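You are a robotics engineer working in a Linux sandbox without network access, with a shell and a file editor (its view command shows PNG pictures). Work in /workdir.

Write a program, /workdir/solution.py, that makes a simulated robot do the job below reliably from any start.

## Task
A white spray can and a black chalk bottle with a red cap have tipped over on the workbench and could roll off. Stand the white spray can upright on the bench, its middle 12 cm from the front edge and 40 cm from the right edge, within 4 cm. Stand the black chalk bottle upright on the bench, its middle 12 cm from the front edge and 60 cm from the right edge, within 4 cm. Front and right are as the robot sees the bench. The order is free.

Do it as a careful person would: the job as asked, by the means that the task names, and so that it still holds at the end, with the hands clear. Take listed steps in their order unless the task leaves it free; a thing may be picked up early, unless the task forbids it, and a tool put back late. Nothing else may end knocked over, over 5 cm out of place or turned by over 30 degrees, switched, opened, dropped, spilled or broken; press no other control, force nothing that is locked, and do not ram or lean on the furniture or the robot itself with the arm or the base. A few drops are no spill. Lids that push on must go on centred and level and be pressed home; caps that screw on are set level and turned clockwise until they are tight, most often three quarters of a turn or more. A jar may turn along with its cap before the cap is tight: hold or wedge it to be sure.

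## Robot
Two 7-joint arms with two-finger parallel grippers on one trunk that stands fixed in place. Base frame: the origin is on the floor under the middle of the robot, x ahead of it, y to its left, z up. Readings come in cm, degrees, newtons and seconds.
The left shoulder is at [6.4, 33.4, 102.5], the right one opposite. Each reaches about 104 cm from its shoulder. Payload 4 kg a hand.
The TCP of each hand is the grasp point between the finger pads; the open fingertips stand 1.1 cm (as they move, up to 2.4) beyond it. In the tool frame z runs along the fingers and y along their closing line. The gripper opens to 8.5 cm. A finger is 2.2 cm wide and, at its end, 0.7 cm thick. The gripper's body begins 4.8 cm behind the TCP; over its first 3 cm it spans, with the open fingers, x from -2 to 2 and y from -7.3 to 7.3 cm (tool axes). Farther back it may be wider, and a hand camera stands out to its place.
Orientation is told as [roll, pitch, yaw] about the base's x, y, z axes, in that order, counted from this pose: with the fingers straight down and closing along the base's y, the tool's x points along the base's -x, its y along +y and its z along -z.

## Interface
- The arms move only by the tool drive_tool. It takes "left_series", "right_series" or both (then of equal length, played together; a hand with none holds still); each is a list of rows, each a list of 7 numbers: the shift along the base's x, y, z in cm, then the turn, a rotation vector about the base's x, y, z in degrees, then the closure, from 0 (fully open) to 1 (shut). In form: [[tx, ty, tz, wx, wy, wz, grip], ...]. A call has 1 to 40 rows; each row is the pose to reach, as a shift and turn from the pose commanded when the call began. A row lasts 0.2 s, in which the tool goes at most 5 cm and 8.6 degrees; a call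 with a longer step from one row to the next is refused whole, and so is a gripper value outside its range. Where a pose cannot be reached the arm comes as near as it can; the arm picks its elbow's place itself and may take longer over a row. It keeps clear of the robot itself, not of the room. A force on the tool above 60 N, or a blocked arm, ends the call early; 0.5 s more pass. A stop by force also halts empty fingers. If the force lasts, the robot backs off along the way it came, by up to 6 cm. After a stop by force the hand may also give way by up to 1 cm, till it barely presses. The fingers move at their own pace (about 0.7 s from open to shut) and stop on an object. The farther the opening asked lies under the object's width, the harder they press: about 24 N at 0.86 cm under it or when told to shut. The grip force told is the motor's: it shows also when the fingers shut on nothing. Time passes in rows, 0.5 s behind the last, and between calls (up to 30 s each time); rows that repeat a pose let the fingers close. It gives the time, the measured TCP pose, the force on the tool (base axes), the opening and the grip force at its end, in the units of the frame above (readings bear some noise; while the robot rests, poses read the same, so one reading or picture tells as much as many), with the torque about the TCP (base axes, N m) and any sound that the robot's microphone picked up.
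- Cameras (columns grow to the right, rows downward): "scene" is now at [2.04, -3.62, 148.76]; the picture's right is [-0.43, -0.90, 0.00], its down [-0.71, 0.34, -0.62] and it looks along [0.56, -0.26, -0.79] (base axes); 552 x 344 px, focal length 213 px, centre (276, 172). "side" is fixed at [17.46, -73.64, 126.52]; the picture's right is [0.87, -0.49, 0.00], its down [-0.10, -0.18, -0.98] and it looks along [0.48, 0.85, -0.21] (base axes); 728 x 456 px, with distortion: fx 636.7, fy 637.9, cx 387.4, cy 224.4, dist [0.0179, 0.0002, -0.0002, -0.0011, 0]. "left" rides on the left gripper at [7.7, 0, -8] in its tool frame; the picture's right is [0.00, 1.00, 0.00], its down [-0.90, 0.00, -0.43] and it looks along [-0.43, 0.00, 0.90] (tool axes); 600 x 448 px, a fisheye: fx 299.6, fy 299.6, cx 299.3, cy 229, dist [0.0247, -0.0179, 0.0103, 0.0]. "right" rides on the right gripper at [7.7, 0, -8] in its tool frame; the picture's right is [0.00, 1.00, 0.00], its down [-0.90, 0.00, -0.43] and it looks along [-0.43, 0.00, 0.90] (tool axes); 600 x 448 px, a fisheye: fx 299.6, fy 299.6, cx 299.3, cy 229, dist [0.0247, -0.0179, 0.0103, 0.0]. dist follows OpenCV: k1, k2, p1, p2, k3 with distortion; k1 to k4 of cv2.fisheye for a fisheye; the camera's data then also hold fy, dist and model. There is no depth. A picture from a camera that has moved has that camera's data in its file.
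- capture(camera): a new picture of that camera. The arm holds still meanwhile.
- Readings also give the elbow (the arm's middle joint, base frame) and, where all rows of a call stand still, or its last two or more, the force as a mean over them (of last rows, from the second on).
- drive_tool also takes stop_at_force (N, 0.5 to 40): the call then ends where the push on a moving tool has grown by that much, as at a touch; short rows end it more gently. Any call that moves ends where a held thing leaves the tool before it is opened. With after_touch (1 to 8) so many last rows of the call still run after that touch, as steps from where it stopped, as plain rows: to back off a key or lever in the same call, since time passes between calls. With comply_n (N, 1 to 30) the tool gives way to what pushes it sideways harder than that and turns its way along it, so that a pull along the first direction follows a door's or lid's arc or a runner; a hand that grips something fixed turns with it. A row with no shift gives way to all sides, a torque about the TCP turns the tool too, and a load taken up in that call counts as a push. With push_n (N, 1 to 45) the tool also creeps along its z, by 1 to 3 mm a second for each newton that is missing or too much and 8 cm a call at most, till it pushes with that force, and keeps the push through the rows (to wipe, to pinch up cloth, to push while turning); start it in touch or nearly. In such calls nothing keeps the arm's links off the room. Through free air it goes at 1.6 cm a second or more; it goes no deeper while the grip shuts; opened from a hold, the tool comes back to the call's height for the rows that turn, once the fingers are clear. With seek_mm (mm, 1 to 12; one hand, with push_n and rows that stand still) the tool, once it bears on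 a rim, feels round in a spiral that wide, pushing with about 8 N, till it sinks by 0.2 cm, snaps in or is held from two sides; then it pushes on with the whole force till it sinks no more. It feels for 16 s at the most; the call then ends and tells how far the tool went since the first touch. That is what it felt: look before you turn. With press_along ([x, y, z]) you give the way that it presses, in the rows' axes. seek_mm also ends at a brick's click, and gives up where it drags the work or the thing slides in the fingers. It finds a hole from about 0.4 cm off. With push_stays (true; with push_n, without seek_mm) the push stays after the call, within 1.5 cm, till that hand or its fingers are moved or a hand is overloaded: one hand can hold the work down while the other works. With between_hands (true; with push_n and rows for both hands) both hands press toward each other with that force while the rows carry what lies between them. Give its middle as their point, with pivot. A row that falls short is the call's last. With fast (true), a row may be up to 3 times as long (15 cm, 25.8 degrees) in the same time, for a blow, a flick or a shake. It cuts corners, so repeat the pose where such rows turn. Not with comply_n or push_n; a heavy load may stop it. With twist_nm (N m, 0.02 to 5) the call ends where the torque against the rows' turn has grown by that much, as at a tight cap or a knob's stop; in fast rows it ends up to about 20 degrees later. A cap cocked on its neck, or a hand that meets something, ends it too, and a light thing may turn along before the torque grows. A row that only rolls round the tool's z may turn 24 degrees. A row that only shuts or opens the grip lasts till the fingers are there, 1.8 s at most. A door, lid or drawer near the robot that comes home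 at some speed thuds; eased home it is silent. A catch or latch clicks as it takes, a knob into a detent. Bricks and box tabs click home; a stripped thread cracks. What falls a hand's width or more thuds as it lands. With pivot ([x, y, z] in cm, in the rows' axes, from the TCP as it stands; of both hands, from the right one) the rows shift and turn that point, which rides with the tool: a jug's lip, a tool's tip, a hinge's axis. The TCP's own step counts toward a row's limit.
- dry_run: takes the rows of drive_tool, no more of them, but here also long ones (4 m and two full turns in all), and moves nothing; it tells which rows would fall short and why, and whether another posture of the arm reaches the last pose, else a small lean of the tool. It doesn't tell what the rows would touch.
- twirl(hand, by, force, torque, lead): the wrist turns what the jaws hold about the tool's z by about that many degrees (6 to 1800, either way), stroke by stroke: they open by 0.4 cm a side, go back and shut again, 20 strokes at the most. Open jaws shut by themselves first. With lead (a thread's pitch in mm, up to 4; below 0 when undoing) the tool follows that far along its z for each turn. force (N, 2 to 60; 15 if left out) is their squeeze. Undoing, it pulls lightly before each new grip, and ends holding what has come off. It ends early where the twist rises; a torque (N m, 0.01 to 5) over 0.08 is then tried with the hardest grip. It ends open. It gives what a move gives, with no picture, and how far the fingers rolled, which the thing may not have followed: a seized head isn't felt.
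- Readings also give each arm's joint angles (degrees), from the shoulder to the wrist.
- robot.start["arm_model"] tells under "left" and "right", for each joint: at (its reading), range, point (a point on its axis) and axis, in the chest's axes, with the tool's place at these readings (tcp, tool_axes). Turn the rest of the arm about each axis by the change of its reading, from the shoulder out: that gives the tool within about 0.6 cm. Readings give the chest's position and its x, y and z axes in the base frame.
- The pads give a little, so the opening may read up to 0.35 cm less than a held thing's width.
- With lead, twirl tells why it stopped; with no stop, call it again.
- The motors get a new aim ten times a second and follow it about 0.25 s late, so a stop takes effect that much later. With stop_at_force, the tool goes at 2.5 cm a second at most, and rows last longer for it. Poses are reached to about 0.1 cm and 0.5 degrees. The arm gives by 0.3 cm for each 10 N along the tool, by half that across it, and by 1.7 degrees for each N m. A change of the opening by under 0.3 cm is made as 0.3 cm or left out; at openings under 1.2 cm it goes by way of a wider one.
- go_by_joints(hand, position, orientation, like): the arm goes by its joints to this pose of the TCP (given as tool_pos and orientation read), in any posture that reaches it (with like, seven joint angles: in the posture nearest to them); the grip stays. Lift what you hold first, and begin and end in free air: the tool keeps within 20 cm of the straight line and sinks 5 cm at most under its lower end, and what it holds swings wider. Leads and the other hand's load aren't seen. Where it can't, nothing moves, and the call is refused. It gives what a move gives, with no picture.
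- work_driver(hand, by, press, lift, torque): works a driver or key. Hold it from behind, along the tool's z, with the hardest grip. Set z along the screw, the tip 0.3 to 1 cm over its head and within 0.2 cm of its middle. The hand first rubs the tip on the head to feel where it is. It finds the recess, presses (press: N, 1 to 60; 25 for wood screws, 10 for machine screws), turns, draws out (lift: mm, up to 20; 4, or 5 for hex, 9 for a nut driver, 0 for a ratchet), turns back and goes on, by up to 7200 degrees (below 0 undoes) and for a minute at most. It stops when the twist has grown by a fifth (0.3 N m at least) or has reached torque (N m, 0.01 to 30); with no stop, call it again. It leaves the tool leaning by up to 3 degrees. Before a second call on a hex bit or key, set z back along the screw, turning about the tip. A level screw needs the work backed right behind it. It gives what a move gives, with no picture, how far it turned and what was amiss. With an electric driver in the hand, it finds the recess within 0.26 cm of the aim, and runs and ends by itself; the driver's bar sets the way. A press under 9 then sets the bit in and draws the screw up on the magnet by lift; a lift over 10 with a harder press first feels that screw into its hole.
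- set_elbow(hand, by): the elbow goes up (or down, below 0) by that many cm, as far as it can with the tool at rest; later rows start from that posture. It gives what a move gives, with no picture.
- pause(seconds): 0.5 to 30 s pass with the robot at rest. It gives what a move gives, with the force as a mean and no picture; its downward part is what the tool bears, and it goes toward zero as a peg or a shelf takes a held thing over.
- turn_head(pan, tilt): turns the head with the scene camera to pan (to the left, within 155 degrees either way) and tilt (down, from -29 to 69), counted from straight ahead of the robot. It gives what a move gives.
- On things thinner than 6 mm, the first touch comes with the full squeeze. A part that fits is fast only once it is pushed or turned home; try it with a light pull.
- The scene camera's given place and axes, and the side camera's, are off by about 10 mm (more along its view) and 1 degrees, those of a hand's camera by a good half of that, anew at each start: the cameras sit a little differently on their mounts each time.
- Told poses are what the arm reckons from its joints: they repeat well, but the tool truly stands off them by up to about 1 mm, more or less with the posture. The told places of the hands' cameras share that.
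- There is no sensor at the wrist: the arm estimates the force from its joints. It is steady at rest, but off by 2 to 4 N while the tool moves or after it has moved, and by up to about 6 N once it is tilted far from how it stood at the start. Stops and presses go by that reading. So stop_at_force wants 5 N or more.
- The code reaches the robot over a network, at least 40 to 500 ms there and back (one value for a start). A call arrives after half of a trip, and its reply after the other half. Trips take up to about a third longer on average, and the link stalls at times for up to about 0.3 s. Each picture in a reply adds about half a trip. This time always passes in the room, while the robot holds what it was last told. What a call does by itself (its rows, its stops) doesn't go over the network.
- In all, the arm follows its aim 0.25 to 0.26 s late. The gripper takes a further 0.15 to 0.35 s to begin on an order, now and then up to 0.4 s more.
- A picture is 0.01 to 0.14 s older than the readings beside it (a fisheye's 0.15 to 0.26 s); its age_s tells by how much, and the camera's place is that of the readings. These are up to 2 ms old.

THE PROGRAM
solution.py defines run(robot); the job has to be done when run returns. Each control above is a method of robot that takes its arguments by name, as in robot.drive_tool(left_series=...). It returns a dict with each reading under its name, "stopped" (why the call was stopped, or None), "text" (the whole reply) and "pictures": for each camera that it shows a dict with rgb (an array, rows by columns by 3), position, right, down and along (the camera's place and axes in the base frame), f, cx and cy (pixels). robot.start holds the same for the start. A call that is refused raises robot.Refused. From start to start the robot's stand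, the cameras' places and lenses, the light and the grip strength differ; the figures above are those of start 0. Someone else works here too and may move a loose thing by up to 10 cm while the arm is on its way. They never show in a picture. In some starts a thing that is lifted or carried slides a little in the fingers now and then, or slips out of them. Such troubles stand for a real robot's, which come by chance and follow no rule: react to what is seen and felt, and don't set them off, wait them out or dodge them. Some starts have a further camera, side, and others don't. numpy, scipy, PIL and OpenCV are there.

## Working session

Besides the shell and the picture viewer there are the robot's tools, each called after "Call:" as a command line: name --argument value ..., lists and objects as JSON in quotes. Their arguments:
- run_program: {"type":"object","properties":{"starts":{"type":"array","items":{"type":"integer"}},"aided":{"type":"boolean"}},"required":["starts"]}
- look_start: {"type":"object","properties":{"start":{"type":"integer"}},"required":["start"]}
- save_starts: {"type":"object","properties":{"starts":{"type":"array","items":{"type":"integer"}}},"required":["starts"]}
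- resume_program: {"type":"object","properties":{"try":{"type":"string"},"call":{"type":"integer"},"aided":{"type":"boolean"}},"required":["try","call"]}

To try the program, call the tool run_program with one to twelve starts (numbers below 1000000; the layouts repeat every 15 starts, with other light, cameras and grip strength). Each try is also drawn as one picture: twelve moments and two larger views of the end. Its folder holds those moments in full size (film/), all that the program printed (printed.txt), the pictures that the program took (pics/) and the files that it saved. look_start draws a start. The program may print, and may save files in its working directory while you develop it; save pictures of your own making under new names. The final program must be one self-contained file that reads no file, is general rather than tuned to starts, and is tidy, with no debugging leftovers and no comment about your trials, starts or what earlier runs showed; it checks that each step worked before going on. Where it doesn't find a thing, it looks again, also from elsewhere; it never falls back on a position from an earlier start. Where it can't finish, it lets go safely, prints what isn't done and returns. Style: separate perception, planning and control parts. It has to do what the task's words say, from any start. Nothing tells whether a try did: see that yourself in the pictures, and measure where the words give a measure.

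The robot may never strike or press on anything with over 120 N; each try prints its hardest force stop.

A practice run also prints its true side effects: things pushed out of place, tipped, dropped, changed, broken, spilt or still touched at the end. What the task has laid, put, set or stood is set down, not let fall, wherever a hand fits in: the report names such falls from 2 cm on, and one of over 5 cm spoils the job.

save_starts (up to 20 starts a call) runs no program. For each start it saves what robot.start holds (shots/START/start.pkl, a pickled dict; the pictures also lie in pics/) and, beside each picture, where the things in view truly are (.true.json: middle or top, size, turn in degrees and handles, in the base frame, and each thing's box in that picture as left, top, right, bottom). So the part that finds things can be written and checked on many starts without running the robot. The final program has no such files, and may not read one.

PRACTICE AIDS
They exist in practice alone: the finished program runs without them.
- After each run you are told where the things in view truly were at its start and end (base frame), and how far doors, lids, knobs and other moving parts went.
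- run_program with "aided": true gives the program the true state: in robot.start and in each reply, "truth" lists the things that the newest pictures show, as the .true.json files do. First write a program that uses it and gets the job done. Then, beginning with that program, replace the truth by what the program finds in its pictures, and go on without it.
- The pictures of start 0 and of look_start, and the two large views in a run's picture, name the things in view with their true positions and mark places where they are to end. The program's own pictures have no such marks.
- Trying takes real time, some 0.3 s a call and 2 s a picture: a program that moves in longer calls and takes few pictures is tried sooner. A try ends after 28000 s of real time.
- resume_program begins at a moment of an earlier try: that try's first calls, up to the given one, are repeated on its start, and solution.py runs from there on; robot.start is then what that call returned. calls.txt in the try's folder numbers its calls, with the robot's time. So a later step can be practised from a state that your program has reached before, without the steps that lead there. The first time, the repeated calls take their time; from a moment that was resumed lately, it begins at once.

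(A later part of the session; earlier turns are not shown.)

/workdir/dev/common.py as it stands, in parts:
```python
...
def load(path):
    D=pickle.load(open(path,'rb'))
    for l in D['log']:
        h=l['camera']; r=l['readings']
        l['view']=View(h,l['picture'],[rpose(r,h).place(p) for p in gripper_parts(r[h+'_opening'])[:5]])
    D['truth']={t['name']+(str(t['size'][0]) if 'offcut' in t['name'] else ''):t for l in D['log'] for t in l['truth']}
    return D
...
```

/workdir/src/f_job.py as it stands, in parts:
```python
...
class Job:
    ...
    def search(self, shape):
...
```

View /workdir/runs/011_start9/film.png

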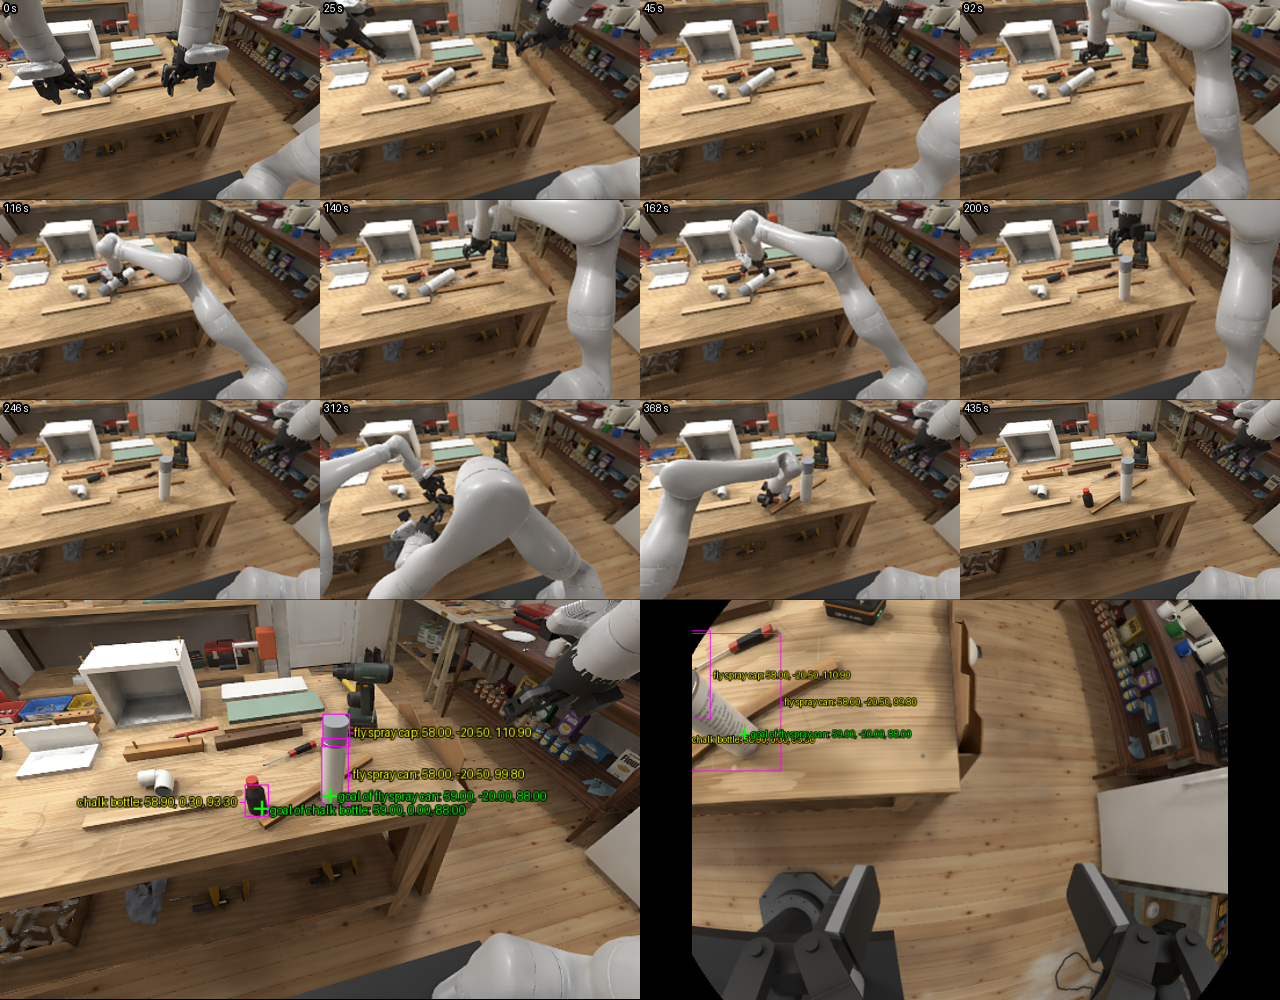

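```bash
cd /workdir && ls runs/011_start9 runs/011_start9/film; ls runs/011_start9/pics | sed -n 34,48p; cat > dev/t_mont.py <<'E'
import pickle,sys,numpy as np,cv2
L=pickle.load(open(f'/workdir/runs/{sys.argv[1]}/log.pkl','rb'))['log']
ims=[]
for i in map(int,sys.argv[2:]):
    im=L[i]['picture']['rgb'][...,::-1].copy(); cv2.putText(im,f"v{i} {L[i]['camera']} {L[i]['readings']['time_s']:.0f}s",(5,20),0,0.6,(0,255,255),2); ims.append(im)
while len(ims)%2: ims.append(ims[0]*0)
cv2.imwrite('/workdir/dev/m1.png',np.vstack([np.hstack(ims[k:k+2]) for k in range(0,len(ims),2)]))
E
cd dev && python t_mont.py 011_start9 35 36 37 38 && python - <<'E'
import pickle,numpy as np
np.set_printoptions(precision=1,suppress=True,linewidth=170)
D=pickle.load(open('/workdir/runs/011_start9/log.pkl','rb'))
for i in range(29,46):
    l=D['log'][i]
    print(i,l['readings']['time_s'],[(t['centre'],t['yaw']) for t in l['truth'] if 'offcut' in t['name']])
E
```

```text
runs/011_start9:
calls.txt
film
film.png
log.pkl
notes.txt
pics
printed.txt
solution.py

runs/011_start9/film:
00_0s.png
01_25s.png
02_45s.png
03_92s.png
04_116s.png
05_140s.png
06_162s.png
07_200s.png
08_246s.png
09_312s.png
10_368s.png
11_435s.png
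037_right.png
039_right.json
039_right.png
042_right.json
042_right.png
048_right.json
048_right.png
052_right.json
052_right.png
063_right.json
063_right.png
065_right.json
065_right.png
067_right.json
067_right.png
29 209.9 [([70.0, -15.0, 88.9], 90.0)]
30 224.5 [([64.0, 27.0, 88.9], 90.0), ([70.0, -15.0, 88.9], 90.0)]
31 226.9 [([64.0, 27.0, 88.9], 90.0)]
32 229.4 [([64.0, 27.0, 88.9], 90.0), ([70.0, -15.0, 88.9], 90.0)]
33 232.5 [([70.0, -15.0, 88.9], 90.0), ([64.0, 27.0, 88.9], 90.0)]
34 235.3 [([64.0, 27.0, 88.9], 90.0)]
35 279.9 [([64.0, 27.0, 88.9], 90.0), ([70.0, -15.0, 88.9], 90.0)]
36 286.9 [([64.0, 27.0, 88.9], 90.0)]
37 302.4 [([62.1, -18.6, 88.9], 117.0), ([64.0, 27.0, 88.9], 90.0)]
38 305.8 [([62.1, -18.6, 88.9], 117.0), ([64.0, 27.0, 88.9], 90.0)]
39 309.3 [([62.1, -18.6, 88.9], 117.0), ([64.0, 27.0, 88.9], 90.0)]
40 328.1 [([64.0, 27.0, 88.9], 90.0), ([62.1, -18.6, 88.9], 117.0)]
41 330.6 [([64.0, 27.0, 88.9], 90.0), ([62.1, -18.6, 88.9], 117.0)]
42 332.9 [([62.1, -18.6, 88.9], 117.0), ([64.0, 27.0, 88.9], 90.0)]
43 335.6 [([64.0, 27.0, 88.9], 90.0), ([62.1, -18.6, 88.9], 117.0)]
44 339.0 [([62.1, -18.6, 88.9], 117.0)]
45 360.8 [([62.1, -18.6, 88.9], 117.0), ([64.0, 27.0, 88.9], 90.0)]
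```

View /workdir/dev/m1.png

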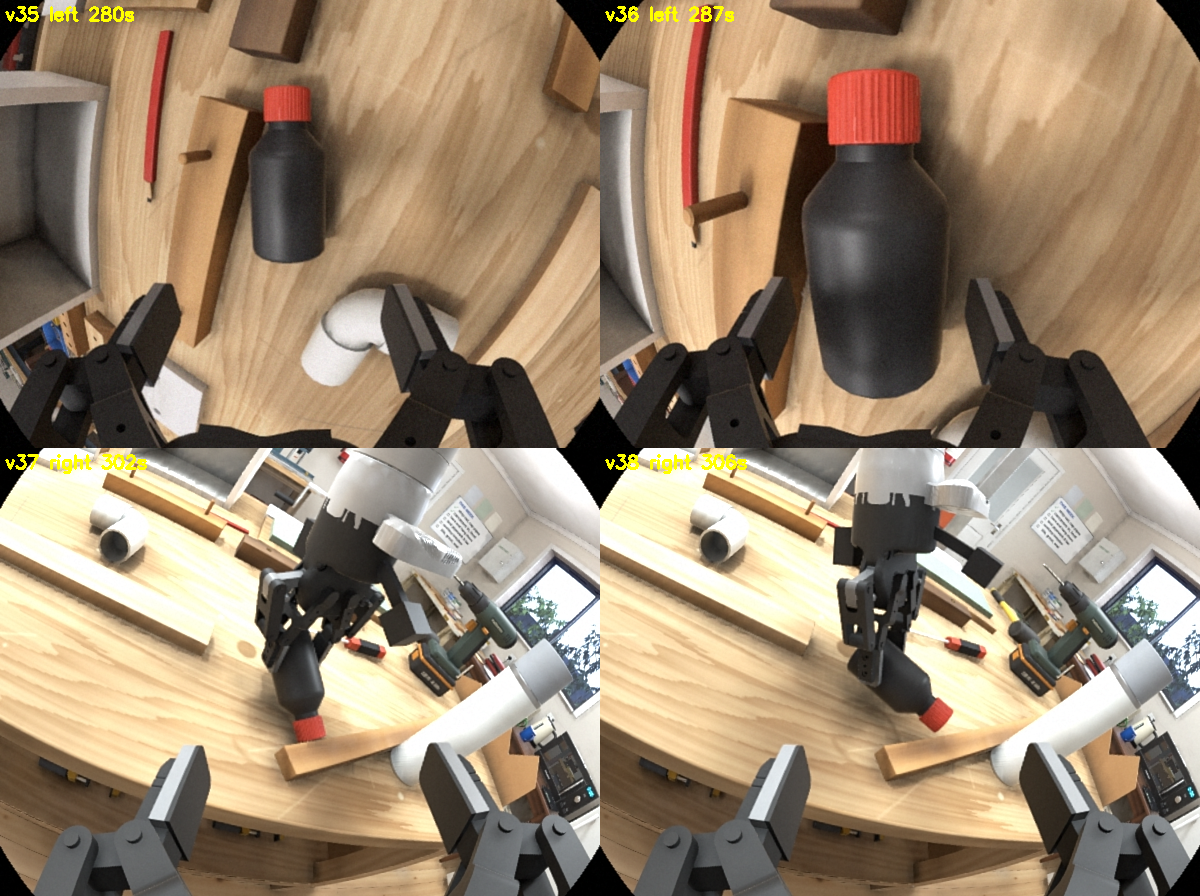

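```bash
cd /workdir/dev && python - <<'E'
import pickle,numpy as np
np.set_printoptions(precision=1,suppress=True,linewidth=170)
D=pickle.load(open('/workdir/runs/011_start9/log.pkl','rb'))
import re
for i,d in enumerate(D['drives']):
    t=re.search(r'time_s: ([\d.]+)',d['text'])
    t=float(t.group(1)) if t else -1
    if 288<t<310:
        print(i,t,d['hand'],len(d['rows']),d['p'],d['stopped'])
        if 292<t<297:
            print(d['rows'][:,:6]+np.r_[d['p'],0,0,0]); print(d['text'])
E
```

```text
57 289.9 left 3 [84.  20.8 91.5] None
58 295.2 left 22 [83.9 20.8 91.6] None
[[ 83.7  20.8  92.5   0.   -0.   -0. ]
 [ 83.2  20.8  94.4   0.   -0.   -0. ]
 [ 82.   19.8  95.7  -0.    0.   -0. ]
 [ 79.9  17.8  95.4  -1.1   3.   -0. ]
 [ 77.7  15.9  94.7  -2.9   8.   -0. ]
 [ 75.6  13.9  94.8  -4.7  13.1  -0. ]
 [ 73.5  12.   95.4  -6.5  18.2  -0. ]
 [ 71.3  10.   95.6  -7.1  19.7   0. ]
 [ 69.1   8.   95.7  -7.   19.7  -0.4]
 [ 67.    6.   95.7  -6.2  20.   -5.1]
 [ 64.8   4.   95.6  -5.1  20.4 -11.4]
 [ 62.7   2.   95.2  -3.9  20.7 -17.7]
 [ 62.5   1.9  94.5  -2.7  20.9 -24.6]
 [ 62.5   1.9  94.4  -1.4  21.2 -31.6]
 [ 62.5   1.9  94.3  -0.1  21.3 -38.5]
 [ 62.5   1.9  94.2   1.2  21.5 -45.5]
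 [ 62.5   1.9  94.1   2.4  20.3 -52.3]
 [ 62.5   1.9  94.1   3.2  18.  -59. ]
 [ 62.5   1.9  94.    3.7  15.8 -65.8]
 [ 62.5   1.9  93.9   4.   13.5 -72.5]
 [ 62.5   1.9  93.9   4.1  11.9 -77. ]
 [ 62.5   1.9  93.9   4.1  11.2 -79.3]]
time_s: 295.2
left_tool_pos: [62.56, 1.75, 94.04]
left_orientation: [-10.2, 7.8, 28.8]
left_ft_force: [1.7, 0.7, 3.2]
left_moment: [-0.19, 0.23, 0.06]
left_opening: 4.91
left_gripper_force: 33.7
left_joint angles: [7.9, 54.7, -42.6, 51.1, 22.6, 77.4, 112.5]
left_elbow: [39.91, 29.01, 127.1]
right_tool_pos: [38.02, -50.03, 122.95]
right_orientation: [17.9, 29.7, -174.1]
right_ft_force: [-0.4, 1.2, 0.2]
right_moment: [0.0, 0.19, -0.09]
right_opening: 8.4
right_gripper_force: 0.1
right_joint angles: [-30.0, -16.7, -0.6, 96.1, -1.5, 66.3, 30.7]
right_elbow: [-4.69, -27.4, 142.8]
left joints allow a turn about the tool's z of: [70.0, -320.0]
chest position: [0.03, -0.0, 102.47]
chest axes: [[1.0, 0.0, -0.0001], [0.0, 1.0, 0.0], [0.0001, 0.0, 1.0]]
head pan, tilt: [-14.9, 47.2]
59 302.4 right 18 [ 38. -50. 123.] None
60 305.8 left 9 [62.6  1.8 94. ] None
61 309.3 left 18 [61.7  3.1 93.4] stopped in row 11 (left hand): the force on the tool changed by as much as was asked; the commanded pose now lies on the row's line, as far along as the tool got
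```

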